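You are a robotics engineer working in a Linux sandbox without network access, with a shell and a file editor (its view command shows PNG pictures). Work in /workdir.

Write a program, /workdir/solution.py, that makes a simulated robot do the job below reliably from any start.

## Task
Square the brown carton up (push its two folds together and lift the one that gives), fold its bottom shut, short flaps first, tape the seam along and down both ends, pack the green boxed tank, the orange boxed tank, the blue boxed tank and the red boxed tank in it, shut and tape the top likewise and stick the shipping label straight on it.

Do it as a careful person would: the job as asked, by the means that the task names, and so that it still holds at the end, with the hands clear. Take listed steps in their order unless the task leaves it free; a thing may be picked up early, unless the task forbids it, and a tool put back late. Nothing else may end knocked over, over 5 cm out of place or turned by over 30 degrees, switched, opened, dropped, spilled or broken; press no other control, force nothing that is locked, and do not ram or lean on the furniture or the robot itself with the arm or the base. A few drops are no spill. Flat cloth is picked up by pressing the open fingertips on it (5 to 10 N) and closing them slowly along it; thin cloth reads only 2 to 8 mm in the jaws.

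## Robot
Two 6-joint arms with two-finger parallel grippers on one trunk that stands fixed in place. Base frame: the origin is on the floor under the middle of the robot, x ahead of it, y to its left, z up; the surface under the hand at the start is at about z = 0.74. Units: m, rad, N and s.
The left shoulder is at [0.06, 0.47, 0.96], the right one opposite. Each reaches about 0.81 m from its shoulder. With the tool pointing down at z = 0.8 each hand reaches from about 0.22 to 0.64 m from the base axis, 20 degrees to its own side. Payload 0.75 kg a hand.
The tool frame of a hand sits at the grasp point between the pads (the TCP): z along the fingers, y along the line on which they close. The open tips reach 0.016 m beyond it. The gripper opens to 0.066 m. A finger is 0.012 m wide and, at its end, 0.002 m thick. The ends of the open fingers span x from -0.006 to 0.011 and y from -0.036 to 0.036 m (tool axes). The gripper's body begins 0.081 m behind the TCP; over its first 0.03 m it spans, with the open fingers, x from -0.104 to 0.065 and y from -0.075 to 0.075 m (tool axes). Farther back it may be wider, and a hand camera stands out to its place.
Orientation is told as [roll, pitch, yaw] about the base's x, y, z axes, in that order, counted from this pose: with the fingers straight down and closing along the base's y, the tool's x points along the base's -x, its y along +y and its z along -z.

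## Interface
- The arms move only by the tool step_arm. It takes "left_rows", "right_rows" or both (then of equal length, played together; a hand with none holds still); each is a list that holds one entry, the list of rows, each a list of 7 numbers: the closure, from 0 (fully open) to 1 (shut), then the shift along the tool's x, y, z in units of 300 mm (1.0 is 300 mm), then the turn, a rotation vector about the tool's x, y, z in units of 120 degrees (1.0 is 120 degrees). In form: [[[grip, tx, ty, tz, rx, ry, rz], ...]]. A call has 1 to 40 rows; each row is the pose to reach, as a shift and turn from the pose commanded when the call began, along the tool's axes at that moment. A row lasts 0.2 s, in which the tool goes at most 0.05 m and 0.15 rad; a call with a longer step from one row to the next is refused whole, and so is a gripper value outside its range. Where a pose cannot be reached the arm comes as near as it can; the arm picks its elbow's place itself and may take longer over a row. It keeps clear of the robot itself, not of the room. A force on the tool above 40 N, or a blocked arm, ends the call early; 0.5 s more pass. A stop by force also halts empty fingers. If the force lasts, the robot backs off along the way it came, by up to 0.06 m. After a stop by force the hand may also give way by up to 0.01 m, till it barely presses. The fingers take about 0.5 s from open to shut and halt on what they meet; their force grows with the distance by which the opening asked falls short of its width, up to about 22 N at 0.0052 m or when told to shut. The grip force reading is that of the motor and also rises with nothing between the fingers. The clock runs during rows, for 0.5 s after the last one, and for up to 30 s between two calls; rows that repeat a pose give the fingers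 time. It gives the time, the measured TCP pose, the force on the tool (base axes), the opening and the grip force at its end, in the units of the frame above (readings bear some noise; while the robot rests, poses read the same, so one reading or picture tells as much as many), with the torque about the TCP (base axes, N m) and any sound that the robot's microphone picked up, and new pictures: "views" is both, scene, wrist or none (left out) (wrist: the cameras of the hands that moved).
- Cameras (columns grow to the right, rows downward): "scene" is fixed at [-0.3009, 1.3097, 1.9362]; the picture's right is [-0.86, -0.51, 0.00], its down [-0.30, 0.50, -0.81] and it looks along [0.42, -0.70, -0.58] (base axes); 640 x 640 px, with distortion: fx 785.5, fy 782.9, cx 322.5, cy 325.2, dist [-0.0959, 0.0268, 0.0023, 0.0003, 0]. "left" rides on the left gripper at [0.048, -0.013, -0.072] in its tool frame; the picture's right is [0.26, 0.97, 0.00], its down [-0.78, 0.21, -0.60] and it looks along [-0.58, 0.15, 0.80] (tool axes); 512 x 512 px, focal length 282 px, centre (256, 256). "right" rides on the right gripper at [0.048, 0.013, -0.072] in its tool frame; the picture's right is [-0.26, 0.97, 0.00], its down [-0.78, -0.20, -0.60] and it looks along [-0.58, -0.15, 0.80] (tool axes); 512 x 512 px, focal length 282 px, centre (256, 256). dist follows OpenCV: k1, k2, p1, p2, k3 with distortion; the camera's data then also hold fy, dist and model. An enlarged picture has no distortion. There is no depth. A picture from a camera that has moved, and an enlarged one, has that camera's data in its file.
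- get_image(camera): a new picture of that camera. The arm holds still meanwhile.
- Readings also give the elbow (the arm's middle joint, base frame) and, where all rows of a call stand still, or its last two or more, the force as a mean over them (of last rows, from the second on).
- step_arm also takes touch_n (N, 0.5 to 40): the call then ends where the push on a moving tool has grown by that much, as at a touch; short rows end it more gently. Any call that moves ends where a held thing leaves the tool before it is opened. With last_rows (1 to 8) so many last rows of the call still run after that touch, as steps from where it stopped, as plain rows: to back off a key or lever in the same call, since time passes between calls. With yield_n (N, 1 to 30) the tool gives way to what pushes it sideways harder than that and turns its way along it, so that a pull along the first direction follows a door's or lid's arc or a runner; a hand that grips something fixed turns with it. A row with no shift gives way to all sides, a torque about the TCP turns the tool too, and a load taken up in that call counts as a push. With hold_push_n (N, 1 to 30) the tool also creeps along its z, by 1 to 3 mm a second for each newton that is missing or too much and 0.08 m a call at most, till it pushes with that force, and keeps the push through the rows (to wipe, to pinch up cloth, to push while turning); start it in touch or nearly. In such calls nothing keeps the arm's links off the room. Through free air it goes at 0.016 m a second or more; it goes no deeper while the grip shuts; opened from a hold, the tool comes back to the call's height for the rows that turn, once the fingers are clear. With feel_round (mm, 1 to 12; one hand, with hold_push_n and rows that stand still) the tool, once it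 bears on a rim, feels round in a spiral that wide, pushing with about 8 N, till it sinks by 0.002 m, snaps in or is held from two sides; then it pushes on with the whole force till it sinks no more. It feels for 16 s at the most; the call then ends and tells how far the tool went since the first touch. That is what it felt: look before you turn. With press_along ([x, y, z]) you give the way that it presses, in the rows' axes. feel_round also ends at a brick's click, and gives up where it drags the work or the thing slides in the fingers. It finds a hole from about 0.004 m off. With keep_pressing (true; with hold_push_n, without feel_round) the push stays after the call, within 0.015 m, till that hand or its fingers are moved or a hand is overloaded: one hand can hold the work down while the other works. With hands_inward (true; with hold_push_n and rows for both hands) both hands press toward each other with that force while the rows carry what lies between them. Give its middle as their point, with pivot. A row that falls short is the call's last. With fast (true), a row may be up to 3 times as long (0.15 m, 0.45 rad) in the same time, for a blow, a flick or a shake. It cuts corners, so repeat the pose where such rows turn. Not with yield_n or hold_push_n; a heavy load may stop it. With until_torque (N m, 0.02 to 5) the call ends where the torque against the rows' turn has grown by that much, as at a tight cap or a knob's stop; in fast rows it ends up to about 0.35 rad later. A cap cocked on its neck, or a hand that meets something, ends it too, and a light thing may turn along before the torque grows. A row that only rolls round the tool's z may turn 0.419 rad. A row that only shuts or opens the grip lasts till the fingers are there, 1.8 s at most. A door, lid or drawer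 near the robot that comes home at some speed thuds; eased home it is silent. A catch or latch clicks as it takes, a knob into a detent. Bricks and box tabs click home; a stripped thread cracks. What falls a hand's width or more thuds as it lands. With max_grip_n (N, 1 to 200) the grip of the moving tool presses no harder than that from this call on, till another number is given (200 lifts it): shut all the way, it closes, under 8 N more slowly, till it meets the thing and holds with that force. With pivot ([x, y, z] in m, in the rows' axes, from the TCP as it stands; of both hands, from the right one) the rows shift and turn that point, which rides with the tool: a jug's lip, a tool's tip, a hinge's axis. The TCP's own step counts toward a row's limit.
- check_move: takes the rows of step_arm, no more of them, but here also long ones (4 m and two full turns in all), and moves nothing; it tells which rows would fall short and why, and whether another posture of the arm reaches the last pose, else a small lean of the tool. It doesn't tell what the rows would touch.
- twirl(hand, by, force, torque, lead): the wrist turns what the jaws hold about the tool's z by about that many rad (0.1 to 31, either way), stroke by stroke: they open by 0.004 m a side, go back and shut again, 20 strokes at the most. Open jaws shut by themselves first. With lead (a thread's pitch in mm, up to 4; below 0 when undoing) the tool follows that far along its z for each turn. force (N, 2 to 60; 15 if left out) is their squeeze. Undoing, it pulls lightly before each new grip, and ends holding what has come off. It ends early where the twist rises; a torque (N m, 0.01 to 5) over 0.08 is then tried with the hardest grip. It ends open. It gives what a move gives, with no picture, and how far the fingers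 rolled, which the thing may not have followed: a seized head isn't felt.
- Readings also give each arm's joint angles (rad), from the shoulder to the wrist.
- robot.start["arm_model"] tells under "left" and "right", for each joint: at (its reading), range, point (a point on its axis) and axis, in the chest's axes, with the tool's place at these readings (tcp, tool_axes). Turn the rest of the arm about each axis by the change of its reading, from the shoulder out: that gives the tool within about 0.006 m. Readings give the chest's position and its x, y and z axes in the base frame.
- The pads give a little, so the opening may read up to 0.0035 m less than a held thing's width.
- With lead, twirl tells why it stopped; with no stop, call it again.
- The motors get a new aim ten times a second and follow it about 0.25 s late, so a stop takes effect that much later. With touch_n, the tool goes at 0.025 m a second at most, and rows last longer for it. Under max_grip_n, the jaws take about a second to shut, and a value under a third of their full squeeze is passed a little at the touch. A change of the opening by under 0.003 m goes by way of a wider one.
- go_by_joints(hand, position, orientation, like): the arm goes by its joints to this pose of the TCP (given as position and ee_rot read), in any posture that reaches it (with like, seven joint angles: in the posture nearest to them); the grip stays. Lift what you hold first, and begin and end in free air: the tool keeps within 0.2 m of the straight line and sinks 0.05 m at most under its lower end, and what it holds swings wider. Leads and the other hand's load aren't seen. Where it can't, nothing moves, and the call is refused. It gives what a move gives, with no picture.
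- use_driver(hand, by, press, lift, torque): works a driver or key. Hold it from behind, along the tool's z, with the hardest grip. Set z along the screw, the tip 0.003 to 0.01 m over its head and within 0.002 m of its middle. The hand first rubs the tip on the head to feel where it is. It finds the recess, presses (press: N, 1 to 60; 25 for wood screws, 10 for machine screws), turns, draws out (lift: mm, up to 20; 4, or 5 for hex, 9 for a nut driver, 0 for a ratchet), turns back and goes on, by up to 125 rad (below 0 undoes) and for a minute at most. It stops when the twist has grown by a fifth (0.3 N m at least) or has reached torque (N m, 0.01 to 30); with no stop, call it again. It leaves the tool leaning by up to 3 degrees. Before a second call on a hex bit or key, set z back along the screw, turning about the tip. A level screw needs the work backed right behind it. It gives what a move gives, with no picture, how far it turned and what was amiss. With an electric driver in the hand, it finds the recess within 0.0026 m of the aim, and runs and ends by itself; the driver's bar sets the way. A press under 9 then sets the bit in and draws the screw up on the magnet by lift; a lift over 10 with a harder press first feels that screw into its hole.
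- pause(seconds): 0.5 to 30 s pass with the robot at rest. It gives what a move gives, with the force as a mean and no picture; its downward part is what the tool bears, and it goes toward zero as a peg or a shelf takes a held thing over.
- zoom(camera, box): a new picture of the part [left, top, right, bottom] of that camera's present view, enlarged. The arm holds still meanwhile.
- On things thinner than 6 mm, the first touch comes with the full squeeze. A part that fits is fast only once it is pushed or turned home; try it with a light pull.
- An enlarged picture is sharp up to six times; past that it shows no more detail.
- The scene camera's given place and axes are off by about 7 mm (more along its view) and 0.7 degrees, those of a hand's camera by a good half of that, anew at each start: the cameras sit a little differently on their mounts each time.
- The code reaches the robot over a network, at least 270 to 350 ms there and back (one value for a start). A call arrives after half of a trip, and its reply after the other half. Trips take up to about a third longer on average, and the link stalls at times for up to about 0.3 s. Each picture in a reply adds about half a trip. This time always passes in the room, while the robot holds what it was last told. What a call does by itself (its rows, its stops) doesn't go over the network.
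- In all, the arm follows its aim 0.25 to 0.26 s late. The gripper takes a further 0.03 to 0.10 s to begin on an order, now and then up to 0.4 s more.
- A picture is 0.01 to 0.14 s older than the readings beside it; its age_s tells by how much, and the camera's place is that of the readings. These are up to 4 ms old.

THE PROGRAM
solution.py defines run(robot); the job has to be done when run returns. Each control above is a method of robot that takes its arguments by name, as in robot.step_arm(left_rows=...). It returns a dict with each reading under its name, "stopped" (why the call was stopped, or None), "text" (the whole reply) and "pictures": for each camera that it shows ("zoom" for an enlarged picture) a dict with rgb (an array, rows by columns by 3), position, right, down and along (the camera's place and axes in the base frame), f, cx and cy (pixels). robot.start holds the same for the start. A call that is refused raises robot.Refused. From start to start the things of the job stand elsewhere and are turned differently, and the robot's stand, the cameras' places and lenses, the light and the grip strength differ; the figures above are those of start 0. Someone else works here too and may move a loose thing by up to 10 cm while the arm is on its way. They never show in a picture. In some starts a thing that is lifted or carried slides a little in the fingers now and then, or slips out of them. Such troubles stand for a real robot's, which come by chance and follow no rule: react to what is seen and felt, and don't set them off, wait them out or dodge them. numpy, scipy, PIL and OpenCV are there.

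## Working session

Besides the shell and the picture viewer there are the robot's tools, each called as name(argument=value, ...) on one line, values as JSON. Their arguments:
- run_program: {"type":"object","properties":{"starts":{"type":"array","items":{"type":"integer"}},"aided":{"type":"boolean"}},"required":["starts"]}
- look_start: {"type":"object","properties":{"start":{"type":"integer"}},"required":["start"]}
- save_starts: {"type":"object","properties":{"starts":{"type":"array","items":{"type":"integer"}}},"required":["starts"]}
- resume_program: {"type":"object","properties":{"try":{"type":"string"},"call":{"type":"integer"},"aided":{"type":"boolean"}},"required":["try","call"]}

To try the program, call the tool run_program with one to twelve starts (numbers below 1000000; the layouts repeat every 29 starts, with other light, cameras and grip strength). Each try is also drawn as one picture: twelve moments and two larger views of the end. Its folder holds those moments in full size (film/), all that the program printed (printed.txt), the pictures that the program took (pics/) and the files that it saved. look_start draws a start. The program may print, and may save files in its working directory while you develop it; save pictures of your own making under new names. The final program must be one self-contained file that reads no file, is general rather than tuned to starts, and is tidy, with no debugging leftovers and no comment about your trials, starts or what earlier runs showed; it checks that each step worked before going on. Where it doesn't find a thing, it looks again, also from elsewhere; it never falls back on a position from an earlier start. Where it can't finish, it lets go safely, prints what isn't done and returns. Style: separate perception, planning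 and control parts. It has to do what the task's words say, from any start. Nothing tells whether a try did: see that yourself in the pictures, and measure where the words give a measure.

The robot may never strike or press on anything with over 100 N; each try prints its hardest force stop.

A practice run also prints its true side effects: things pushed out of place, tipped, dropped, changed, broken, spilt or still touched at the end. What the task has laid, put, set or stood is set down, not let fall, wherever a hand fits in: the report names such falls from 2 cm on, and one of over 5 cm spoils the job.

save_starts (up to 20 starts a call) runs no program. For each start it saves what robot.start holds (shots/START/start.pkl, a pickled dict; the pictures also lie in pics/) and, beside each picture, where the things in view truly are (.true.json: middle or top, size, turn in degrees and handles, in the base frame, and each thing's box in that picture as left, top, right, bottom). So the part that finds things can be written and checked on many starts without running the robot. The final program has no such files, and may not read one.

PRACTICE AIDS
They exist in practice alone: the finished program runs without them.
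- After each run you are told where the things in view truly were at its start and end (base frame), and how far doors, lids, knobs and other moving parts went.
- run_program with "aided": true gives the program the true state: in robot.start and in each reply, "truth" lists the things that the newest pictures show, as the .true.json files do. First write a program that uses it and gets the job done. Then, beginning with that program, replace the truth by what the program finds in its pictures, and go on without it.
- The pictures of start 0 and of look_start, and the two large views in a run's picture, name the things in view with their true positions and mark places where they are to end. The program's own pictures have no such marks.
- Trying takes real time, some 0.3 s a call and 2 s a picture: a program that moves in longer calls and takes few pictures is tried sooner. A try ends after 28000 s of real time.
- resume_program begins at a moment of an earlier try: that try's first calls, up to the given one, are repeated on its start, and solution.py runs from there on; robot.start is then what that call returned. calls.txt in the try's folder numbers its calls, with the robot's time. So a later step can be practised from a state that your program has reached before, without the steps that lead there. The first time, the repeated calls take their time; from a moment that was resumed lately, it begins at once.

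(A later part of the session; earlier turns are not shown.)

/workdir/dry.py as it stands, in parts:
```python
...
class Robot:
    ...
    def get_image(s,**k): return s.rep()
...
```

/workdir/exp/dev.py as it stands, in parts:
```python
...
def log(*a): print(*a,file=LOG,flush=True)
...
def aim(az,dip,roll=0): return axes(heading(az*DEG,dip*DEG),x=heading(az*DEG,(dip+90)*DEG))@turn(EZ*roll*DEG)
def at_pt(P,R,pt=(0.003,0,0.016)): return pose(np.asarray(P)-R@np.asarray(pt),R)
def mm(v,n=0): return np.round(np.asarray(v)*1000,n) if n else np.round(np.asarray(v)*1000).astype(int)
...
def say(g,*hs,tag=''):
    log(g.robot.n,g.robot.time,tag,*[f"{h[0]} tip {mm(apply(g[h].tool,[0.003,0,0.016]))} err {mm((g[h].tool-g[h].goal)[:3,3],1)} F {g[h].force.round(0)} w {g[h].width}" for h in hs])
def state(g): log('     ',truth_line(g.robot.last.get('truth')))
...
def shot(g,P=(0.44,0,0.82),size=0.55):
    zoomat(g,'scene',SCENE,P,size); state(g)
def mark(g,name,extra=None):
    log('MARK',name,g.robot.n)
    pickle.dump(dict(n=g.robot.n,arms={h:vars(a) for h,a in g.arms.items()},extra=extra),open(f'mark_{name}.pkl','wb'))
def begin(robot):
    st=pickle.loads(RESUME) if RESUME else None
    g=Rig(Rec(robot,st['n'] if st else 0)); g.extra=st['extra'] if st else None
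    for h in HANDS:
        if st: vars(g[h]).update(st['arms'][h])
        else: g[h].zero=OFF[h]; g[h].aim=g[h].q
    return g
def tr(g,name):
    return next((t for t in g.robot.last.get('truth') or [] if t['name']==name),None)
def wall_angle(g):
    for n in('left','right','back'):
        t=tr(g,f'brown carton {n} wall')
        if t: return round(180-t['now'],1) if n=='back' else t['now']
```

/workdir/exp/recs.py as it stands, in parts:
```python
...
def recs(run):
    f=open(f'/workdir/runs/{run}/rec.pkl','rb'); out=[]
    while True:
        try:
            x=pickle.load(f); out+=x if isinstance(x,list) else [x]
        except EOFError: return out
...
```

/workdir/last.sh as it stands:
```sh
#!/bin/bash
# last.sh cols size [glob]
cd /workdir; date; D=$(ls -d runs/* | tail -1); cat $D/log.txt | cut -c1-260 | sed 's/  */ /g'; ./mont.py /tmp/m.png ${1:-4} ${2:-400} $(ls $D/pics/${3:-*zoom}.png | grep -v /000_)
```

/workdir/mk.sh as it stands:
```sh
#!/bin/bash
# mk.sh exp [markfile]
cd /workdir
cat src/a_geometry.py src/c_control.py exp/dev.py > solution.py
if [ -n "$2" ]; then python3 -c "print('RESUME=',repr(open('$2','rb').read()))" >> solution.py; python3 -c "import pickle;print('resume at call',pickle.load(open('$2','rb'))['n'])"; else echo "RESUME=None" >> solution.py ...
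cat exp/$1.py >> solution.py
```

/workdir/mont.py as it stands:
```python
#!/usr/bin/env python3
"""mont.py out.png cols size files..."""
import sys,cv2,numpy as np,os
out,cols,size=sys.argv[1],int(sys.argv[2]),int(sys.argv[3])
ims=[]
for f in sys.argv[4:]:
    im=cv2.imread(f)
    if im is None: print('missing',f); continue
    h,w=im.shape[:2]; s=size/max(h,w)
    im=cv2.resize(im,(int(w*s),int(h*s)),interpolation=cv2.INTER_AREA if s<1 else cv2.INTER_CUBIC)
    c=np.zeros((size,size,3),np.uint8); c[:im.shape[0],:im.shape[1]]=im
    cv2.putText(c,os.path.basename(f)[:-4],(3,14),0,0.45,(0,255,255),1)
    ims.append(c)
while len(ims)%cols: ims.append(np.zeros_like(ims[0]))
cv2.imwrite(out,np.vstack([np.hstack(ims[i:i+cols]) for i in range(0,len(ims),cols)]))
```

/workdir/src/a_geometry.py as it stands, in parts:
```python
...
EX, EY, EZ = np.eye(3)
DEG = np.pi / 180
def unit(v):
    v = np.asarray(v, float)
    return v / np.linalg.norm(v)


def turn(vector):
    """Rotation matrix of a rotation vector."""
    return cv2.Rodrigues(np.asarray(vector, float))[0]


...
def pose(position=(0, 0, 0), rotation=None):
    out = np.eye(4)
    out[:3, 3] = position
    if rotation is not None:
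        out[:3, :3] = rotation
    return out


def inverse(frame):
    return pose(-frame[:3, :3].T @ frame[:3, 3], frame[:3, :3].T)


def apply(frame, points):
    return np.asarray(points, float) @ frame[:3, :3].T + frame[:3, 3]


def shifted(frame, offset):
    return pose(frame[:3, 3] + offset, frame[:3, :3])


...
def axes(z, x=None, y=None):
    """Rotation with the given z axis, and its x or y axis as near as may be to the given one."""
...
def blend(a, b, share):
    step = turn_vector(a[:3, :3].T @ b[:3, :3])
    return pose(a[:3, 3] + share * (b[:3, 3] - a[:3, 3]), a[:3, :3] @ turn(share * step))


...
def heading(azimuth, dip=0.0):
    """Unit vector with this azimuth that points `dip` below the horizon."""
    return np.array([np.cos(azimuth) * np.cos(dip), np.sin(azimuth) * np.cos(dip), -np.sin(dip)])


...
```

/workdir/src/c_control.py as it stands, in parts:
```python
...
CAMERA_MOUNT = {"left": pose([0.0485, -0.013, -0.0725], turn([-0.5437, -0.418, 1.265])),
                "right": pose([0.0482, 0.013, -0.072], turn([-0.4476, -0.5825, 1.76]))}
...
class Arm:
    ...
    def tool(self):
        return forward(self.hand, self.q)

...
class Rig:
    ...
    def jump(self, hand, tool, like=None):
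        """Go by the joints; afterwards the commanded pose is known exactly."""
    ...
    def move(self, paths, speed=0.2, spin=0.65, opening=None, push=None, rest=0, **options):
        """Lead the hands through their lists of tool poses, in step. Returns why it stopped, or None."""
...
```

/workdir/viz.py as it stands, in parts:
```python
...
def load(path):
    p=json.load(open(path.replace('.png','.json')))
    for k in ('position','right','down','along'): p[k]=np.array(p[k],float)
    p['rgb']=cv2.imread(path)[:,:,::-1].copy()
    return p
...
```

resume_program(try="015_start0", call=11, aided=true)

```text
start 0: the program ran to its end; ended at 90 s after 25 calls; force stops 0; side effects: none; picture: runs/017_start0/film.png
truly, at the start (base frame, m): brown carton middle [0.44, 0.07, 0.742], turned -90.0 degrees; boxed tank middle [0.35, 0.275, 0.761], turned 3.0 degrees; brown carton inside top [0.395, 0.07, 0.823], turned -90.0 degrees; boxed tank middle [0.32, 0.394, 0.761], turned 75.0 degrees; boxed tank middle [0.482, 0.33, 0.761], turned 173.0 degrees; boxed tank middle [0.459, 0.461, 0.761], turned 29.0 degrees; shipping label middle [0.555, -0.45, 0.815], turned -90.0 degrees; brown carton back bottom flap middle [0.349, -0.09, 0.751], turned to 0.0 degrees (shut 90.0, open 0.0); brown carton front bottom flap middle [0.349, 0.07, 0.742], turned to 0.0 degrees (shut 90.0, open 0.0); brown carton left bottom flap middle [0.353, 0.115, 0.748], turned to 0.0 degrees (shut 90.0, open 0.0); brown carton back wall middle [0.44, -0.09, 0.751], turned to 178.0 degrees (shut 90.0, open 0.0); brown carton left wall middle [0.44, 0.115, 0.748], turned to 2.0 degrees (shut 90.0, open 0.0); brown carton back top flap middle [0.531, -0.09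, 0.751], turned to 0.0 degrees (shut 90.0, open 0.0); brown carton front top flap middle [0.531, 0.07, 0.742], turned to 0.0 degrees (shut 90.0, open 0.0); brown carton left top flap middle [0.527, 0.115, 0.748], turned to 0.0 degrees (shut 90.0, open 0.0); spray mask middle [0.375, 0.62, 0.754], turned -89.0 degrees
truly, at the end (base frame, m): brown carton middle [0.449, 0.151, 0.765], turned -93.0 degrees; boxed tank middle [0.35, 0.275, 0.761], turned 3.0 degrees; brown carton inside top [0.403, 0.138, 0.846], turned -93.0 degrees; boxed tank middle [0.32, 0.394, 0.761], turned 75.0 degrees; boxed tank middle [0.482, 0.33, 0.761], turned 173.0 degrees; boxed tank middle [0.459, 0.461, 0.761], turned 29.0 degrees; shipping label middle [0.555, -0.45, 0.815], turned -90.0 degrees; brown carton back wall middle [0.44, -0.009, 0.784], turned to 163.7 degrees (shut 90.0, open 0.0); brown carton back top flap middle [0.531, -0.013, 0.784], turned to 0.1 degrees (shut 90.0, open 0.0); brown carton back bottom flap middle [0.349, -0.004, 0.784], turned to 0.0 degrees (shut 90.0, open 0.0); brown carton left wall middle [0.451, 0.194, 0.8], turned to 16.3 degrees (shut 90.0, open 0.0); brown carton front top flap middle [0.54, 0.146, 0.766], turned to 1.0 degrees (shut 90.0, open 0.0); brown carton left top flap middle [0.538, 0.189, 0.8], turned to 0.0 degrees (shut 90.0, open 0.0); brown carton front bottom flap middle [0.357, 0.156, 0.766], turned to 0.7 degrees (shut 90.0, open 0.0); brown carton right bottom flap middle [0.351, -0.047, 0.749], turned to 0.2 degrees (shut 90.0, open 0.0); brown carton left bottom flap middle [0.364, 0.199, 0.8], turned to 0.1 degrees (shut 90.0, open 0.0)
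truly, parts that move: brown carton back bottom flap turns from 90 (shut) to 0 (open) degrees: 0 at the start, 0 to 0 on the way, 0 at the end; brown carton front bottom flap turns from 90 (shut) to 0 (open) degrees: 0 at the start, 0 to 0.7 on the way, 0.7 at the end; brown carton left bottom flap turns from 90 (shut) to 0 (open) degrees: 0 at the start, 0 to 0.1 on the way, 0.1 at the end; brown carton back wall turns from 90 (shut) to 0 (open) degrees: 178 at the start, 103.1 to 178 on the way, 163.7 at the end; brown carton left wall turns from 90 (shut) to 0 (open) degrees: 2 at the start, 2 to 76.9 on the way, 16.3 at the end; brown carton back top flap turns from 90 (shut) to 0 (open) degrees: 0 at the start, 0 to 0.1 on the way, 0.1 at the end; brown carton front top flap turns from 90 (shut) to 0 (open) degrees: 0 at the start, 0 to 1 on the way, 1 at the end; brown carton left top flap turns from 90 (shut) to 0 (open) degrees: 0 at the start, 0 to 0 on the way, 0 at the end
```

```bash
cd /workdir && cat $(ls -d runs/* | tail -1)/log.txt | sed 's/  */ /g'
```

```text
12 20.8 76 [448 -89 900] [-6. -8. 0.] [447 76 746] -91.0 1 th 76.9
13 23.3 left away [446 -85 901] [-4. -5. -0.] [449 151 765] -93.0 11 th 16.3
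MARK th76 13
14 25.6 at 90 [443 26 901] [-7. -9. -2.] [449 151 765] -93.0 11 th 16.3
MARK th90 14
15 27.4 back 15 [441 -14 890] [ 8. 7. -0.] [449 151 765] -93.0 11 th 16.3
16 29.3 back 30 [439 -49 875] [ 8. 7. -0.] [449 151 765] -93.0 11 th 16.3
17 33.1 3 s [439 -49 875] [ 8. 7. -0.] [449 151 765] -93.0 11 th 16.3
19 38.8 at 110 [432 59 890] [-2. -2. 1.] [449 151 765] -93.0 11 th 16.3
MARK th110 19
20 39.8 back 15 [434 60 892] [ 0. 0. -1.] [449 151 765] -93.0 11 th 16.3
21 41.7 back 30 [431 20 882] [ 8. 10. 0.] [449 151 765] -93.0 11 th 16.3
22 43.6 back 45 [429 -15 868] [6. 8. 0.] [449 151 765] -93.0 11 th 16.3
23 47.4 3 s [429 -15 868] [6. 8. 0.] [449 151 765] -93.0 11 th 16.3
25 52.9 at 125 [433 62 890] [-2. -4. 0.] [449 151 765] -93.0 11 th 16.3
MARK th125 25
26 55.4 back 15 [446 47 908] [ 0. 1. -2.] [449 151 765] -93.0 11 th 16.3
27 57.2 back 30 [456 23 917] [ 8. 10. 1.] [449 151 765] -93.0 11 th 16.3
28 59.1 back 45 [455 -16 914] [8. 9. 1.] [449 151 765] -93.0 11 th 16.3
29 62.9 3 s [455 -16 914] [8. 9. 1.] [449 151 765] -93.0 11 th 16.3
31 69.5 at 140 [426 75 869] [ 0. -0. 2.] [449 151 765] -93.0 11 th 16.3
MARK th140 31
32 72.4 back 15 [435 62 888] [ 0. 1. -2.] [449 151 765] -93.0 11 th 16.3
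33 74.8 back 30 [445 46 904] [-0. 1. -4.] [449 151 765] -93.0 11 th 16.3
34 75.8 back 45 [446 46 908] [-0. 2. -3.] [449 151 765] -93.0 11 th 16.3
35 79.6 3 s [446 46 908] [-0. 2. -3.] [449 151 765] -93.0 11 th 16.3
36 90.4 10 s [446 46 908] [-0. 2. -3.] [449 151 765] -93.0 11 th 16.3
```

```bash
cd /workdir && cat > exp/sq8.py <<'EOF'
def run(robot):
    g=begin(robot)
    R=aim(90,73,0); pt=[-0.002,0,0.016]; C=[tr(g,'brown carton')]
    def st(tag):
        c=C[0]=tr(g,'brown carton') or C[0]; log(g.robot.n,g.robot.time,tag,mm(apply(g['right'].tool,pt)),g['right'].force.round(),mm(c['centre']),c['yaw'],c['tilt'],'th',wall_angle(g))
    def M(): c=C[0]; return pose([*c['centre'][:2],0],turn(EZ*(c['yaw']+90)*DEG))
    def P(a,r,x=0): return np.array([x,-0.125-r*np.cos(a*DEG)-0.003*np.sin(a*DEG),0.743+r*np.sin(a*DEG)-0.003*np.cos(a*DEG)])
    def T(a,r=0.15): return M()@at_pt(P(a,r),R,pt)
    def L(a,r,dip): return M()@at_pt([0,0.125-r*np.cos(a*DEG)+0.003*np.sin(a*DEG),0.743+r*np.sin(a*DEG)+0.003*np.cos(a*DEG)],aim(-90,dip,180),[0.008,0,0.016])
    g.move({'right':[T(55,.155),T(65,.152),T(78,.148),T(90,.145)],'left':[L(55,0,72),L(65,0.01,68),L(78,0.025,58),L(90,0.04,48)]},speed=0.06,push={'right':[0,0,0],'left':[0,0,0]}); st('90'); shot(g); mark(g,'th90')
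    V=aim(90,60,-90); s=np.sign(-V[2,1]); tip=np.array([-0.002,0.033*s,0.016])
    here=apply(g['right'].goal,tip)
    mid=M()[:3,:3]@turn(EY*25*DEG*np.sign((R@[0,s,0])[0]))@R
    g.move({'right':[at_pt(here,mid,tip),at_pt(here,M()[:3,:3]@V,[0.003,0.033*s,0.016])]},spin=0.5); st('rolled')
    x=apply(inverse(M()),here)[0]
    V=aim(90,76,-90)
    def U(a,dz=0): return M()@at_pt([x,-0.128-0.16*np.cos(a*DEG),0.746+0.16*np.sin(a*DEG)-0.016+dz],V,[0.003,0.033*s,0.016])
    g.move({'right':U(90,-0.004)}); st('pressed')
    g.move({'left':shifted(g['left'].goal,[0,0.03,0.0])},speed=0.03); st('left off')
    g.move({'left':shifted(g['left'].goal,[0,0.2,0.2])}); st('left away'); shot(g); mark(g,'held')
    g.move({'right':[U(a,-0.004) for a in (100,110,120)]},speed=0.05); st('120'); mark(g,'th120')
    g.move({'right':shifted(g['right'].goal,[0,-0.01,0.03])},speed=0.02); st('up')
    g.move({'right':shifted(g['right'].goal,[0,-0.03,0.05])},speed=0.03); st('up'); shot(g)
EOF
./mk.sh sq8 runs/015_start0/mark_th45.pkl && python3 dry.py
```

```text
resume at call 11
dry ok 21.000000000000004
```

resume_program(try="015_start0", call=11, aided=true)

```text
start 0: the program ran to its end; ended at 43 s after 11 calls; force stops 0; side effects: none; picture: runs/018_start0/film.png
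truly, at the start (base frame, m): brown carton middle [0.44, 0.07, 0.742], turned -90.0 degrees; boxed tank middle [0.35, 0.275, 0.761], turned 3.0 degrees; brown carton inside top [0.395, 0.07, 0.823], turned -90.0 degrees; boxed tank middle [0.32, 0.394, 0.761], turned 75.0 degrees; boxed tank middle [0.482, 0.33, 0.761], turned 173.0 degrees; boxed tank middle [0.459, 0.461, 0.761], turned 29.0 degrees; shipping label middle [0.555, -0.45, 0.815], turned -90.0 degrees; brown carton back bottom flap middle [0.349, -0.09, 0.751], turned to 0.0 degrees (shut 90.0, open 0.0); brown carton front bottom flap middle [0.349, 0.07, 0.742], turned to 0.0 degrees (shut 90.0, open 0.0); brown carton left bottom flap middle [0.353, 0.115, 0.748], turned to 0.0 degrees (shut 90.0, open 0.0); brown carton back wall middle [0.44, -0.09, 0.751], turned to 178.0 degrees (shut 90.0, open 0.0); brown carton left wall middle [0.44, 0.115, 0.748], turned to 2.0 degrees (shut 90.0, open 0.0); brown carton back top flap middle [0.531, -0.09, 0.751], turned to 0.0 degrees (shut 90.0, open 0.0); brown carton front top flap middle [0.531, 0.07, 0.742], turned to 0.0 degrees (shut 90.0, open 0.0); brown carton left top flap middle [0.527, 0.115, 0.748], turned to 0.0 degrees (shut 90.0, open 0.0); spray mask middle [0.375, 0.62, 0.754], turned -89.0 degrees
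truly, at the end (base frame, m): brown carton middle [0.451, 0.176, 0.742], turned -93.0 degrees; boxed tank middle [0.349, 0.335, 0.761], turned -2.0 degrees; brown carton inside top [0.407, 0.179, 0.823], turned -93.0 degrees; boxed tank middle [0.317, 0.423, 0.761], turned 78.0 degrees; boxed tank middle [0.482, 0.333, 0.761], turned 176.0 degrees; boxed tank middle [0.459, 0.461, 0.761], turned 29.0 degrees; shipping label middle [0.555, -0.45, 0.815], turned -90.0 degrees; brown carton back wall middle [0.445, 0.062, 0.857], turned to 135.9 degrees (shut 90.0, open 0.0); brown carton back bottom flap middle [0.354, 0.066, 0.857], turned to 0.0 degrees (shut 90.0, open 0.0); brown carton back top flap middle [0.537, 0.057, 0.857], turned to 0.0 degrees (shut 90.0, open 0.0); brown carton right bottom flap middle [0.354, -0.003, 0.798], turned to 0.2 degrees (shut 90.0, open 0.0); brown carton front bottom flap middle [0.36, 0.181, 0.742], turned to 0.9 degrees (shut 90.0, open 0.0); brown carton left wall middle [0.455, 0.245, 0.801], turned to 44.1 degrees (shut 90.0, open 0.0); brown carton left bottom flap middle [0.368, 0.249, 0.8], turned to 1.3 degrees (shut 90.0, open 0.0); brown carton front top flap middle [0.543, 0.171, 0.742], turned to -0.0 degrees (shut 90.0, open 0.0); brown carton left top flap middle [0.542, 0.24, 0.801], turned to 0.0 degrees (shut 90.0, open 0.0)
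truly, parts that move: brown carton back bottom flap turns from 90 (shut) to 0 (open) degrees: 0 at the start, 0 to 0 on the way, 0 at the end; brown carton front bottom flap turns from 90 (shut) to 0 (open) degrees: 0 at the start, 0 to 1.3 on the way, 0.9 at the end; brown carton left bottom flap turns from 90 (shut) to 0 (open) degrees: 0 at the start, 0 to 1.3 on the way, 1.3 at the end; brown carton back wall turns from 90 (shut) to 0 (open) degrees: 178 at the start, 78.4 to 178 on the way, 135.9 at the end; brown carton left wall turns from 90 (shut) to 0 (open) degrees: 2 at the start, 2 to 101.6 on the way, 44.1 at the end; brown carton back top flap turns from 90 (shut) to 0 (open) degrees: 0 at the start, 0 to 0 on the way, 0 at the end; brown carton front top flap turns from 90 (shut) to 0 (open) degrees: 0 at the start, -0.9 to 0.6 on the way, -0 at the end; brown carton left top flap turns from 90 (shut) to 0 (open) degrees: 0 at the start, 0 to 0 on the way, 0 at the end
```

```bash
cd /workdir && ./last.sh 3 420
```

```text
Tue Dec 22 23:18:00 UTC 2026
12 21.9 90 [449 -51 894] [-5. -7. 0.] [459 77 767] -91.0 11 th 101.4
 [458 76 767] y-92.0 t11|Bb 0.0|Bt 0.0|backw 78.4|Lb 0.0|Lt 0.0|leftw 101.6|Rb 0.2|Rt -0.0|rightw 101.6|shipping label [ 555 -450 815] y-90.0 t0
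MARK th90 13
14 27.0 rolled [410 -19 910] [-6. -5. 0.] [452 75 767] -94.0 10 th 101.4
15 28.5 pressed [412 -16 902] [-5. -7. -1.] [452 67 742] -92.0 0 th 94.9
16 30.6 left off [412 -18 901] [-5. -7. -2.] [455 104 743] -93.0 1 th 79.7
17 33.1 left away [412 -18 901] [-5. -7. 0.] [455 115 742] -93.0 0 th 76.2
 [455 115 742] y-93.0 t0|Bb 0.0|Bt 0.0|backw 103.8|Fb 0.8|Ft 0.6|leftw 76.2|Rb 0.2|Rt -0.0|rightw 76.2|shipping label [ 555 -450 815] y-90.0 t0
MARK held 18
19 36.9 120 [417 68 897] [ 1. -5. 12.] [457 176 742] -91.0 0 th 85.4
MARK th120 19
20 39.4 up [405 60 898] [ 2. 1. -3.] [452 176 742] -93.0 0 th 81.8
21 42.2 up [399 34 948] [ 8. 11. 2.] [451 176 742] -93.0 0 th 44.1
 [451 176 742] y-93.0 t0|Bb 0.0|Bt 0.0|backw 135.9|Fb 0.9|Lb 1.3|leftw 44.1|Rb 0.2|Rt -0.0|rightw 44.1|shipping label [ 555 -450 815] y-90.0 t0
```

View /tmp/m.png

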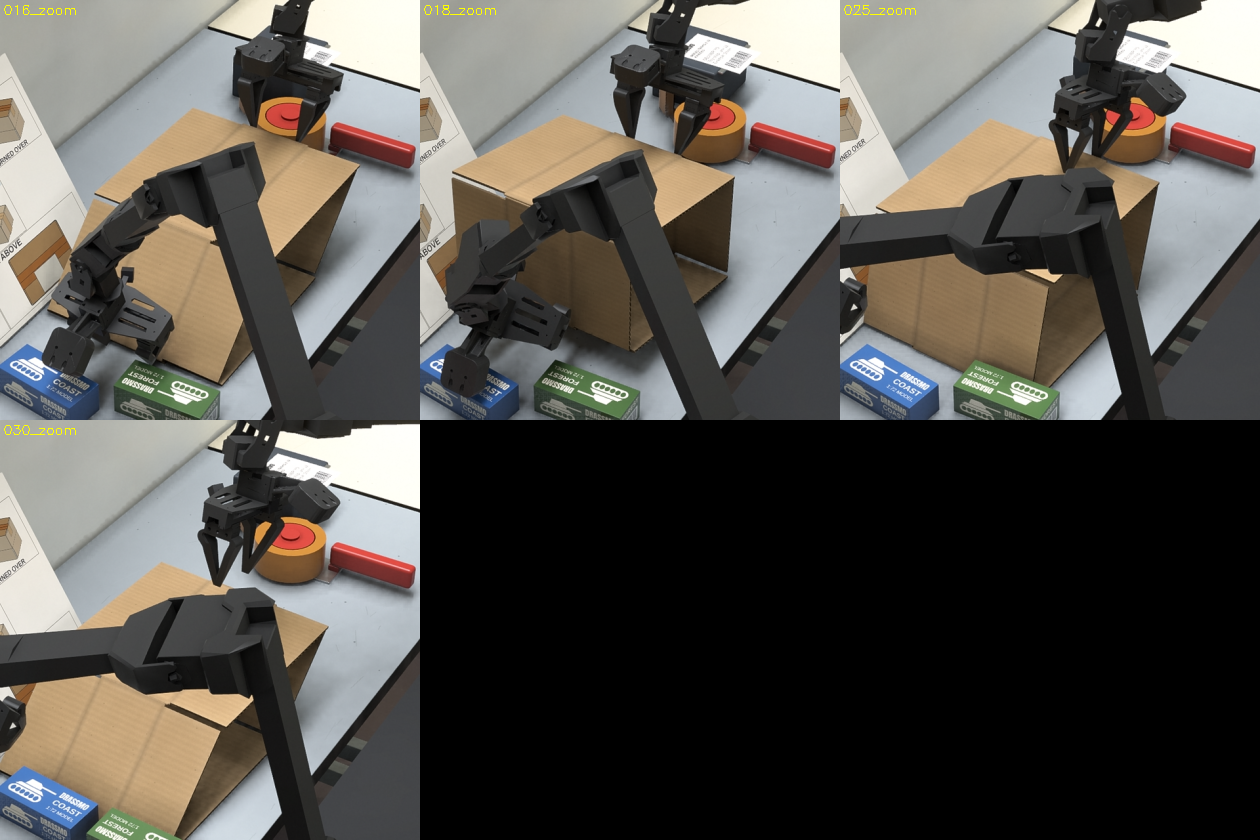

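```bash
cd /workdir && ls runs/003_start0/pics/*.png runs/005_start0/pics/*.png runs/008_start0/pics/*.png| tr '\n' ' '; ./mont.py /tmp/m.png 5 300 $(ls runs/005_start0/pics/*.png | grep -v /000_)
```

```text
runs/003_start0/pics/000_left.png runs/003_start0/pics/000_right.png runs/003_start0/pics/000_scene.png runs/003_start0/pics/003_right.png runs/003_start0/pics/006_scene.png runs/003_start0/pics/007_zoom.png runs/003_start0/pics/008_zoom.png runs/003_start0/pics/010_left.png runs/003_start0/pics/011_zoom.png runs/005_start0/pics/000_left.png runs/005_start0/pics/000_right.png runs/005_start0/pics/000_scene.png runs/005_start0/pics/004_scene.png runs/005_start0/pics/005_zoom.png runs/005_start0/pics/006_zoom.png runs/005_start0/pics/007_zoom.png runs/005_start0/pics/009_right.png runs/005_start0/pics/010_zoom.png runs/005_start0/pics/013_right.png runs/005_start0/pics/014_zoom.png runs/005_start0/pics/019_right.png runs/005_start0/pics/020_zoom.png runs/008_start0/pics/000_left.png runs/008_start0/pics/000_right.png runs/008_start0/pics/000_scene.png runs/008_start0/pics/005_zoom.png runs/008_start0/pics/006_right.png runs/008_start0/pics/008_zoom.png runs/008_start0/pics/009_right.png runs/008_start0/pics/013_zoom.png runs/008_start0/pics/014_right.png runs/008_start0/pics/017_zoom.png runs/008_start0/pics/018_right.png 
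```

View /tmp/m.png

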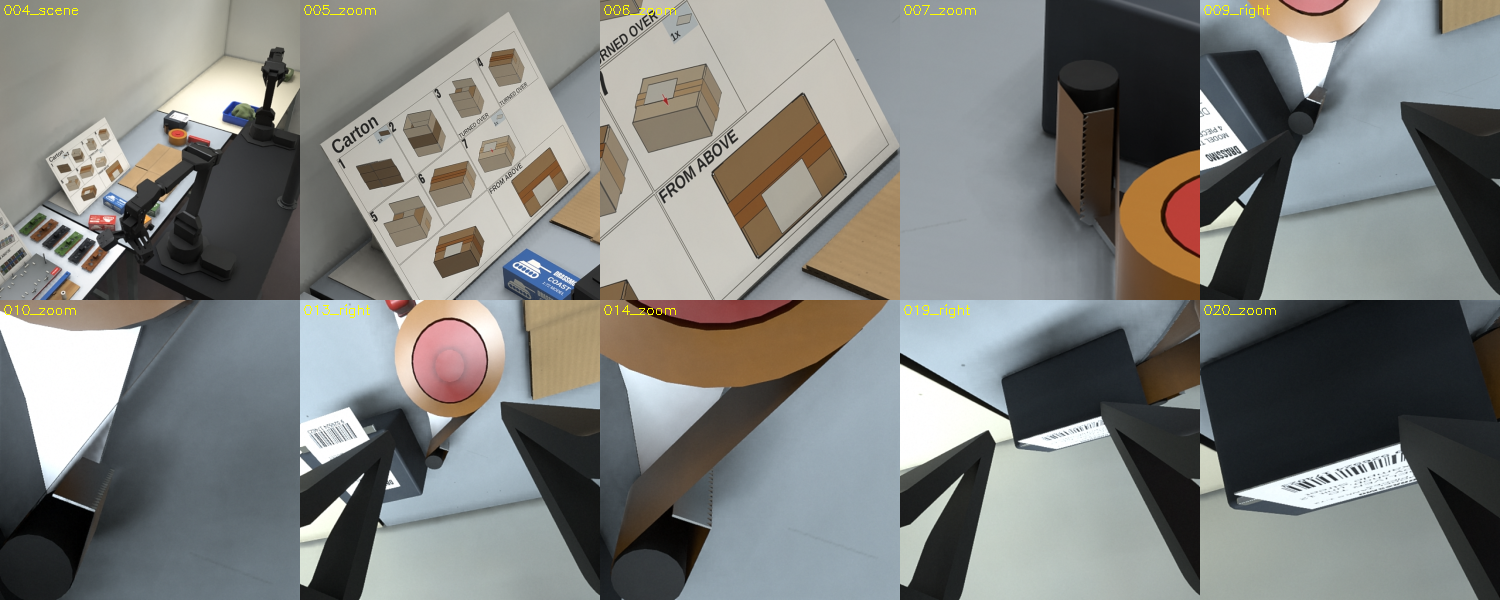

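```bash
cd /workdir && cat >> exp/dev.py <<'EOF'
MOUNTFIX={'left':[.0025,-.008,-.0035,0,.0045,.004],'right':[.0027,-.002,.005,.004,-.001,0]}
def view_pose(h,target,az,dip,dist,xaz,px=(0,-0.4)):
    """tool pose whose camera sees target along (az,dip) at normalised pixel px; tool z leans toward azimuth xaz"""
    m=CAMERA_MOUNT[h]; ray=unit(m[:3,:3]@[px[0],px[1],1]); d=heading(az*DEG,dip*DEG)
    R=axes(d,x=heading(xaz*DEG,0)*-1 if dip>60 else -EZ)@axes(ray,x=EX).T
    return pose(np.asarray(target)-dist*d-R@m[:3,3],R)
CAMS=open('cams.pkl','wb')
def look(g,h,zoom=None):
    p=g.robot.get_image(camera=h)['pictures'][h] if zoom is None else g.robot.zoom(camera=h,box=list(zoom))['pictures']['zoom']
    f=MOUNTFIX[h]; pickle.dump(dict(n=g.robot.n,cam=g[h].tool@CAMERA_MOUNT[h]@pose(f[:3],turn(f[3:])),tool=g[h].tool,**{k:p[k] for k in('rgb','f','cx','cy')}),CAMS); CAMS.flush()
    return p
EOF
cat > exp/gun1.py <<'EOF'
def run(robot):
    g=begin(robot); h='right'
    g.jump('left',at_pt([0.3,0.55,1.0],aim(20,70)))
    for tgt,az,dip,dist,z in (((0.46,-0.325,0.78),0,90,0.27,(106,0,406,300)),((0.595,-0.355,0.79),0,90,0.14,(176,63,336,223)),((0.37,-0.337,0.78),0,90,0.16,(106,0,406,300))):
        g.jump(h,view_pose(h,tgt,az,dip,dist,0)); look(g,h,z)
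    h='left'
    g.jump('right',at_pt([0.3,-0.5,1.0],aim(0,70)))
    g.jump(h,view_pose(h,(0.46,-0.325,0.77),-85,8,0.33,0)); look(g,h,(106,0,406,300))
    h='right'
    G=at_pt([0.405,-0.336,0.762],aim(2,88,0))
    g.jump(h,shifted(G,[0,0,0.1])); g.move({h:G},speed=0.08); say(g,h); mark(g,'over')
    g.move({},opening={h:0}); say(g,h); state(g); log(g.robot.last['right_grasp_force'])
    g.move({h:shifted(G,[0,0,0.03])},speed=0.03,rest=3); say(g,h); state(g); look(g,'left',(106,0,406,300))
    g.move({h:shifted(G,[0,0,0.09])},speed=0.03,rest=3); say(g,h); state(g); log(g.robot.last['text'][:900]); look(g,'left',(106,0,406,300))
    g.robot.pause(seconds=5); state(g)
EOF
./mk.sh gun1 && python3 dry.py
```

```text
dry ok 26.900000000000002
```

run_program(starts=[0], aided=true)

```text
start 0: the program ran to its end; ended at 34 s after 18 calls; force stops 0; side effects: tape gun is still touched; picture: runs/019_start0/film.png
truly, at the start (base frame, m): brown carton middle [0.44, 0.07, 0.742], turned -90.0 degrees; boxed tank middle [0.35, 0.275, 0.761], turned 3.0 degrees; brown carton inside top [0.395, 0.07, 0.823], turned -90.0 degrees; boxed tank middle [0.32, 0.394, 0.761], turned 75.0 degrees; boxed tank middle [0.482, 0.33, 0.761], turned 173.0 degrees; boxed tank middle [0.459, 0.461, 0.761], turned 29.0 degrees; shipping label middle [0.555, -0.45, 0.815], turned -90.0 degrees; brown carton back bottom flap middle [0.349, -0.09, 0.751], turned to 0.0 degrees (shut 90.0, open 0.0); brown carton front bottom flap middle [0.349, 0.07, 0.742], turned to 0.0 degrees (shut 90.0, open 0.0); brown carton left bottom flap middle [0.353, 0.115, 0.748], turned to 0.0 degrees (shut 90.0, open 0.0); brown carton back wall middle [0.44, -0.09, 0.751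], turned to 178.0 degrees (shut 90.0, open 0.0); brown carton left wall middle [0.44, 0.115, 0.748], turned to 2.0 degrees (shut 90.0, open 0.0); brown carton back top flap middle [0.531, -0.09, 0.751], turned to 0.0 degrees (shut 90.0, open 0.0); brown carton front top flap middle [0.531, 0.07, 0.742], turned to 0.0 degrees (shut 90.0, open 0.0); brown carton left top flap middle [0.527, 0.115, 0.748], turned to 0.0 degrees (shut 90.0, open 0.0); spray mask middle [0.375, 0.62, 0.754], turned -89.0 degrees
truly, at the end (base frame, m): brown carton middle [0.44, 0.07, 0.742], turned -90.0 degrees; boxed tank middle [0.35, 0.275, 0.761], turned 3.0 degrees; brown carton inside top [0.395, 0.07, 0.823], turned -90.0 degrees; boxed tank middle [0.32, 0.394, 0.761], turned 75.0 degrees; boxed tank middle [0.482, 0.33, 0.761], turned 173.0 degrees; boxed tank middle [0.459, 0.461, 0.761], turned 29.0 degrees; shipping label middle [0.555, -0.45, 0.815], turned -90.0 degrees; red tape gun middle [0.454, -0.315, 0.833], turned 2.0 degrees; brown carton back wall middle [0.44, -0.09, 0.751], turned to 178.0 degrees (shut 90.0, open 0.0); brown carton right wall middle [0.44, -0.135, 0.745], turned to 2.0 degrees (shut 90.0, open 0.0); brown carton back top flap middle [0.531, -0.09, 0.751], turned to 0.0 degrees (shut 90.0, open 0.0); brown carton back bottom flap middle [0.349, -0.09, 0.751], turned to 0.0 degrees (shut 90.0, open 0.0); brown carton right top flap middle [0.527, -0.135, 0.745], turned to -0.0 degrees (shut 90.0, open 0.0); brown carton right bottom flap middle [0.353, -0.135, 0.745], turned to -0.0 degrees (shut 90.0, open 0.0); brown carton front top flap middle [0.531, 0.07, 0.742], turned to 0.0 degrees (shut 90.0, open 0.0); brown carton front bottom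 flap middle [0.349, 0.07, 0.742], turned to 0.0 degrees (shut 90.0, open 0.0)
truly, parts that move: brown carton back bottom flap turns from 90 (shut) to 0 (open) degrees: 0 at the start, 0 to 0 on the way, 0 at the end; brown carton front bottom flap turns from 90 (shut) to 0 (open) degrees: 0 at the start, 0 to 0 on the way, 0 at the end; brown carton left bottom flap turns from 90 (shut) to 0 (open) degrees: 0 at the start, 0 to 0 on the way, 0 at the end; brown carton back wall turns from 90 (shut) to 0 (open) degrees: 178 at the start, 178 to 178 on the way, 178 at the end; brown carton left wall turns from 90 (shut) to 0 (open) degrees: 2 at the start, 2 to 2 on the way, 2 at the end; brown carton back top flap turns from 90 (shut) to 0 (open) degrees: 0 at the start, 0 to 0 on the way, 0 at the end; brown carton front top flap turns from 90 (shut) to 0 (open) degrees: 0 at the start, 0 to 0 on the way, 0 at the end; brown carton left top flap turns from 90 (shut) to 0 (open) degrees: 0 at the start, 0 to 0 on the way, 0 at the end
```

```bash
cd /workdir && ./last.sh 3 512 | sed 's/\[440 70.*leftw 2.0|//'
```

```text
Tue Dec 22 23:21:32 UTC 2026
12 19.5 r tip [ 405 -336 761] err [-0.4 -0.1 -1.4] F [0. 1. 2.] w 0.0659
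MARK over 12
13 20.9 r tip [ 404 -336 760] err [-0.6 -0.2 -1.9] F [ 2. -0. 5.] w 0.0218
 label feeder [ 581 -450 777] y-90.0 t0|red tape gun [ 459 -315 769] y2.0 t0|shipping label [ 555 -450 815] y-90.0 t0
22.4
14 23.6 r tip [ 402 -336 787] err [-2.4 0.1 -5.1] F [ 0. 0. -8.] w 0.0218
 label feeder [ 581 -450 777] y-90.0 t0|red tape gun [ 458 -315 789] y2.0 t8|shipping label [ 555 -450 815] y-90.0 t0
16 27.7 r tip [ 402 -336 848] err [-2.9 0.3 -4.5] F [ 0. -0. -8.] w 0.0218
 label feeder [ 581 -450 777] y-90.0 t0|red tape gun [ 452 -315 832] y2.0 t27|shipping label [ 555 -450 815] y-90.0 t0
time: 27.7
left_position: [0.4396, -0.0924, 0.8292]
left_ee_rot: [-0.036, -1.164, -1.52]
left_ft_force: [-2.6, 2.1, 3.0]
left_mean force: [-3.07, 2.91, 2.41]
left_wrist_torque: [0.04, 0.06, -0.03]
left_width: 0.0659
left_grasp_force: 0.1
left_joint angles: [0.787, 0.997, 0.0, 1.155, 1.618, 0.698, -1.986]
left_elbow: [0.2611, 0.2689, 1.0729]
right_position: [0.4088, -0.3321, 0.8637]
right_ee_rot: [-0.012, -0.045, 0.094]
right_ft_force: [0.3, -0.2, -8.0]
right_mean force: [0.06, -0.06, -7.19]
right_wrist_torque: [-0.1, 0.1, -0.02]
right_width: 0.0218
right_grasp_force: 21.7
right_joint angles: [0.391, 0.223, 0.0, 1.976, -0.033, 0.904, 0.316]
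right_elbow: [0.175, -0.423, 1.2389]
right joints allow a turn about the tool's z of: [2.618, -3.316]
chest position: [0.0, 0.0, 0.9599]
chest axes: [[1.0, 0.0, -0.0001], [0.0, 1.0, 0.0], [0.0001, 0.0, 1.0]]
 label feeder [ 581 -450 777] y-90.0 t0|red tape gun [ 454 -315 833] y2.0 t28|shipping label [ 555 -450 815] y-90.0 t0
```

View /tmp/m.png

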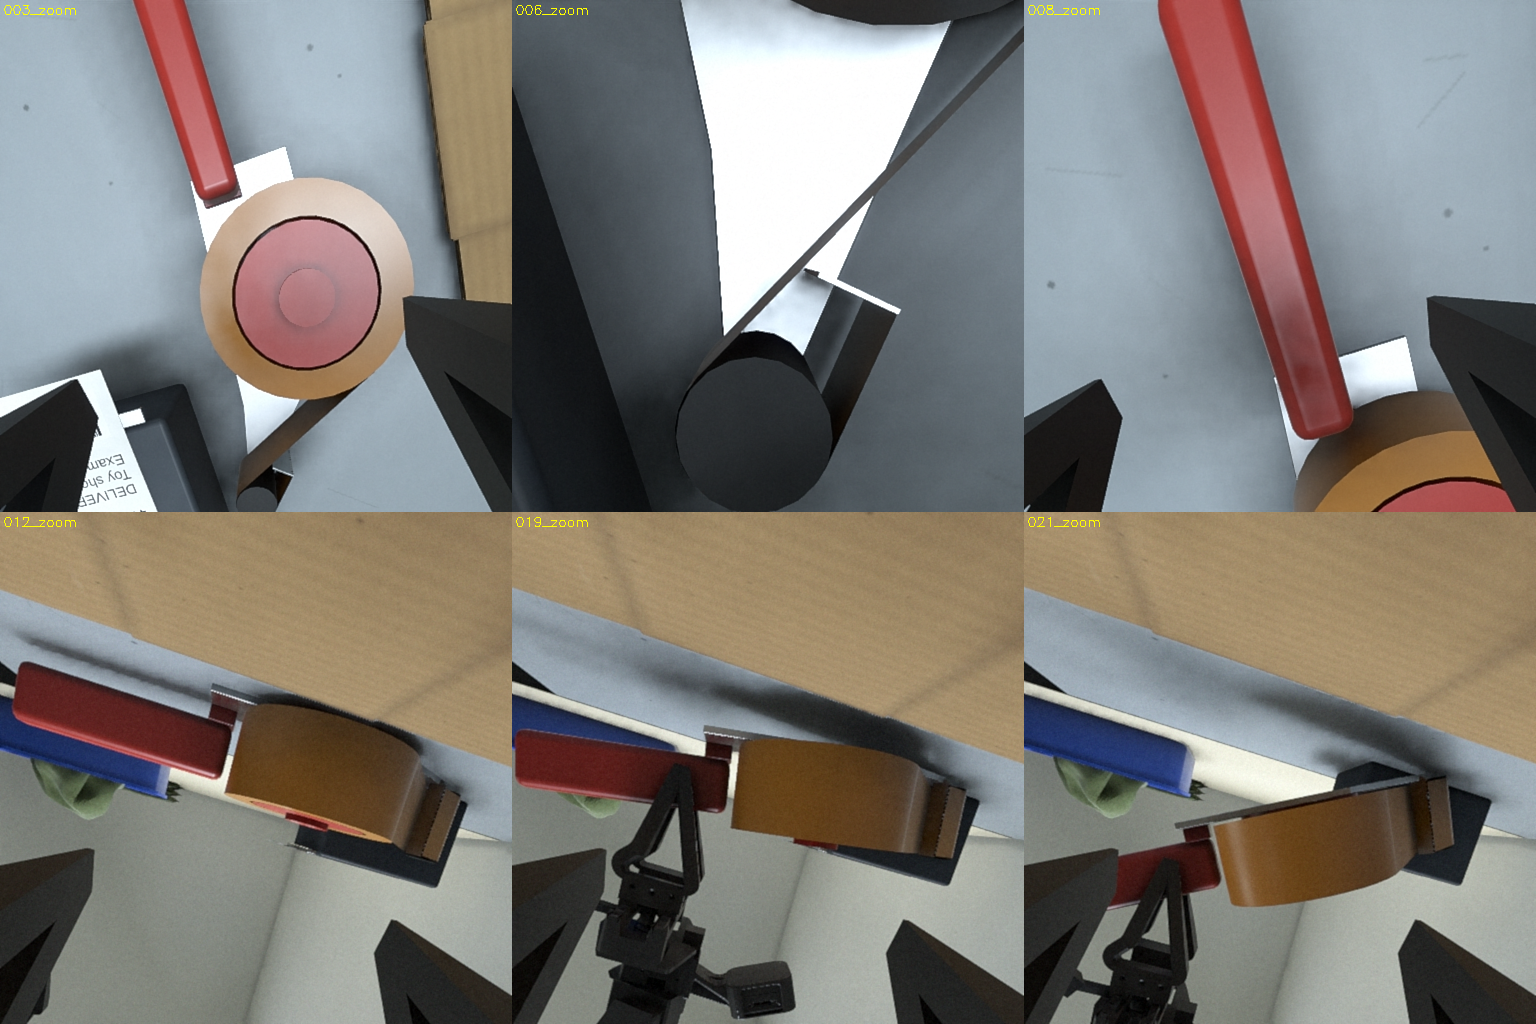

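```bash
cd /workdir && cat >> exp/recs.py <<'EOF'
def cams(run):
    f=open(f'/workdir/runs/{run}/cams.pkl','rb'); out=[]
    while True:
        try: out.append(pickle.load(f))
        except EOFError: return out
def hit(c,u,v,n,d):
    r=c['cam'][:3,:3]@[(u-c['cx'])/c['f'],(v-c['cy'])/c['f'],1]; o=c['cam'][:3,3]
    return o+r*(d-o@n)/(r@n)
EOF
python3 - <<'EOF'
import sys; sys.path.insert(0,'/workdir/exp')
from recs import *
C=cams('019_start0'); print([c['rgb'].shape for c in C])
G=inverse(pose([.459,-.316,.769],turn(EZ*2*DEG)))
def show(n,c,u,v,z): print(n,(apply(G,hit(C[c],u,v,EZ,z))*1000).round(1))
for n,u,v,z in [('knob',307,297,.798),('knob edge',335,297,.798),('roll l',200,288,.793),('roll r',414,288,.793),('roll t',307,177,.793),('roll b',307,399,.793),('hub l',234,293,.794),('hub r',380,293,.794),('plate',286,148,.742),('plate',191,182,.742),('roller',257,503,.795),('hand',217,197,.784)]: show(n,0,u,v,z)
for n,u,v,z in [('roller c',242,434,.795),('roller l',164,434,.795),('roller r',320,434,.795),('blade tip',387,312,.795),('blade root',306,274,.795),('plate',171,2,.742),('plate',199,150,.742),('plate',212,335,.742),('plate',438,22,.742),('plate',327,278,.742),('roller base',243,331,.742)]: show(n,1,u,v,z)
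for n,u,v,z in [('h',135,12,.78),('h',215,0,.78),('h',270,432,.78),('h',329,420,.78)]: show(n,2,u,v,z)
R=recs('019_start0'); print([t for t in R[-1]['truth'] if 'gun' in t['name']]);print([t for t in R[11]['truth'] if 'gun' in t['name']])
for r in R[11:]: print(r['n'],r.get('right_ft_force'),r.get('right_mean force'),r.get('right_wrist_torque'))
EOF
```

```text
[(512, 512, 3), (512, 512, 3), (512, 512, 3), (512, 512, 3), (512, 512, 3), (512, 512, 3)]
knob [31.2  7.3 29. ]
knob edge [35.4 20.3 29. ]
roll l [ 11.3 -42.   24. ]
roll r [43.9 59.3 24. ]
roll t [-19.5  22.   24. ]
roll b [83.1 -6.8 24. ]
hub l [ 18.7 -26.5  25. ]
hub r [40.9 42.5 25. ]
plate [-41.  21. -27.]
plate [-41.5 -34.  -27. ]
roller [134.6 -51.8  26. ]
hand [-25.4 -20.7  15. ]
roller c [142.3 -52.2  26. ]
roller l [138.7 -63.7  26. ]
roller r [145.9 -40.7  26. ]
blade tip [131.6 -26.5  26. ]
blade root [123.1 -36.4  26. ]
plate [ 74.6 -44.2 -27. ]
plate [ 98.5 -47.  -27. ]
plate [131.2 -55.2 -27. ]
plate [ 91.8   1.  -27. ]
plate [127.7 -29.9 -27. ]
roller base [132.3 -49.  -27. ]
h [-151.6  -28.3   11. ]
h [-147.7   -8.1   11. ]
h [-31.7 -28.9  11. ]
h [-29.8  -8.7  11. ]
[{'name': 'red tape gun', 'centre': [0.454, -0.315, 0.833], 'size': [0.307, 0.125, 0.058], 'yaw': 2.0, 'tilt': 28, 'foot_top_z': [0.736, 0.93], 'handles': [[0.371, -0.335, 0.876]]}]
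[{'name': 'red tape gun', 'centre': [0.459, -0.316, 0.769], 'size': [0.307, 0.125, 0.058], 'yaw': 2.0, 'tilt': 0, 'foot_top_z': [0.74, 0.798], 'handles': [[0.366, -0.337, 0.769]]}]
12 [0.5, 0.6, 2.5] None [-0.05, 0.05, -0.04]
13 [2.1, -0.1, 5.4] [1.51, 0.4, 4.17] [-0.08, 0.23, 0.04]
14 [0.3, 0.2, -7.9] [-0.04, -0.26, -7.46] [-0.13, 0.13, -0.04]
15 None None None
16 [0.3, -0.2, -8.0] [0.06, -0.06, -7.19] [-0.1, 0.1, -0.02]
17 None None None
18 [-0.1, 0.4, -6.4] [0.25, 0.24, -6.77] [-0.1, 0.13, -0.02]
```

```bash
cd /workdir && cat >> exp/dev.py <<'EOF'
ROLLER=np.array([0.141,-0.05,0.0]); ROLL=np.array([0.031,0.009,0.0])
def ring(c,r,zs): return [c+[r*np.cos(a),r*np.sin(a),z] for a in np.arange(0,6.28,0.3) for z in zs]
GUNPTS=np.array(ring(ROLLER,0.012,(-0.029,0.027))+ring(ROLL,0.0535,(-0.026,0.025))+[[-0.041,y,-0.029] for y in(-0.034,0.021)])
def gun_rot(az,psi):
    """travel azimuth az, handle psi above the travel direction"""
    t=heading(az*DEG); x=-(np.cos(psi*DEG)*t+np.sin(psi*DEG)*EZ); return axes(np.cross(EZ,t),x=x)
def gun_line(g,G=None):
    t=tr(g,'red tape gun')
    if not t: return 'gun ?'
    s=f"gun {mm(t['centre'])} y{t['yaw']} t{t['tilt']}"
    if G is not None:
        I=inverse(g['right'].tool@G); s+=f" off c{mm(apply(I,t['centre']))} h{mm(apply(I,t['handles'][0])-[-0.0935,-0.018,0])}"
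    return s
EOF
cat > exp/gun2.py <<'EOF'
def run(robot):
    g=begin(robot); h='right'
    t=tr(g,'red tape gun'); G0=pose(t['centre'],turn(EZ*t['yaw']*DEG))
    L=at_pt([0.46,0.17,0.7425],aim(-90,60,0))
    g.move({'left':[shifted(g['left'].goal,[0,0.1,0.03]),shifted(L,[0,0,0.03])]},opening={h:0}); g.move({'left':L},speed=0.03); say(g,'left')
    look(g,'left')
    G=inverse(g[h].tool)@G0; iG=inverse(G)
    def st(tag): log(g.robot.n,tag,'roller',mm(apply(g[h].tool@G,ROLLER)),'F',g[h].force.round(),'Fl',g['left'].force.round(),g[h].width,gun_line(g,G))
    R1=gun_rot(180,75); path=[]; grip=g[h].tool[:3,3]
    for s in np.linspace(0,1,11)[1:]:
        R=blend(G0,pose((0,0,0),R1),s)[:3,:3]; F=pose(grip-R@iG[:3,3]+[0,0.05*s,0],R)
        F[2,3]+=0.74-apply(F,GUNPTS)[:,2].min()+max(0,s-0.65)*0.1
        path.append(F@iG)
    g[h].load=(0.45,apply(G,[0.02,-0.01,0]))
    g.move({h:path},spin=0.5); st('up')
    def P(x,z,psi): R=gun_rot(180,psi); return pose(np.array([x,0,z])-R@ROLLER,R)@iG
    g.move({h:P(0.53,0.80,60)}); st('over'); mark(g,'over',dict(G=G))
    Z=(106,20,406,320); z0=0.7515+0.012
    g.move({h:P(0.53,z0-0.006,60)},speed=0.03); st('down'); look(g,'left',Z); mark(g,'down',dict(G=G))
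    g.move({h:P(0.48,z0-0.006,60)},speed=0.03); st('drag'); look(g,'left',Z)
    g.move({h:P(0.43,z0-0.006,60)},speed=0.03); st('drag'); look(g,'left',Z); mark(g,'laid',dict(G=G))
    g.move({h:P(0.41,z0+0.03,60)},speed=0.03); st('lift'); look(g,'left',Z); shot(g,(0.45,0,0.8),0.35)
EOF
./mk.sh gun2 runs/019_start0/mark_over.pkl && sed -i "s#^        import json; s.start\['truth'\]=\(.*\)#        import json; s.start['truth']=\1+[dict(name='red tape gun',centre=[.459,-.316,.769],yaw=2,tilt=0,handles=[[.366,-.337,.769]])]#" dry.py && python3 dry.py
```

```text
resume at call 12
dry ok 21.400000000000002
```

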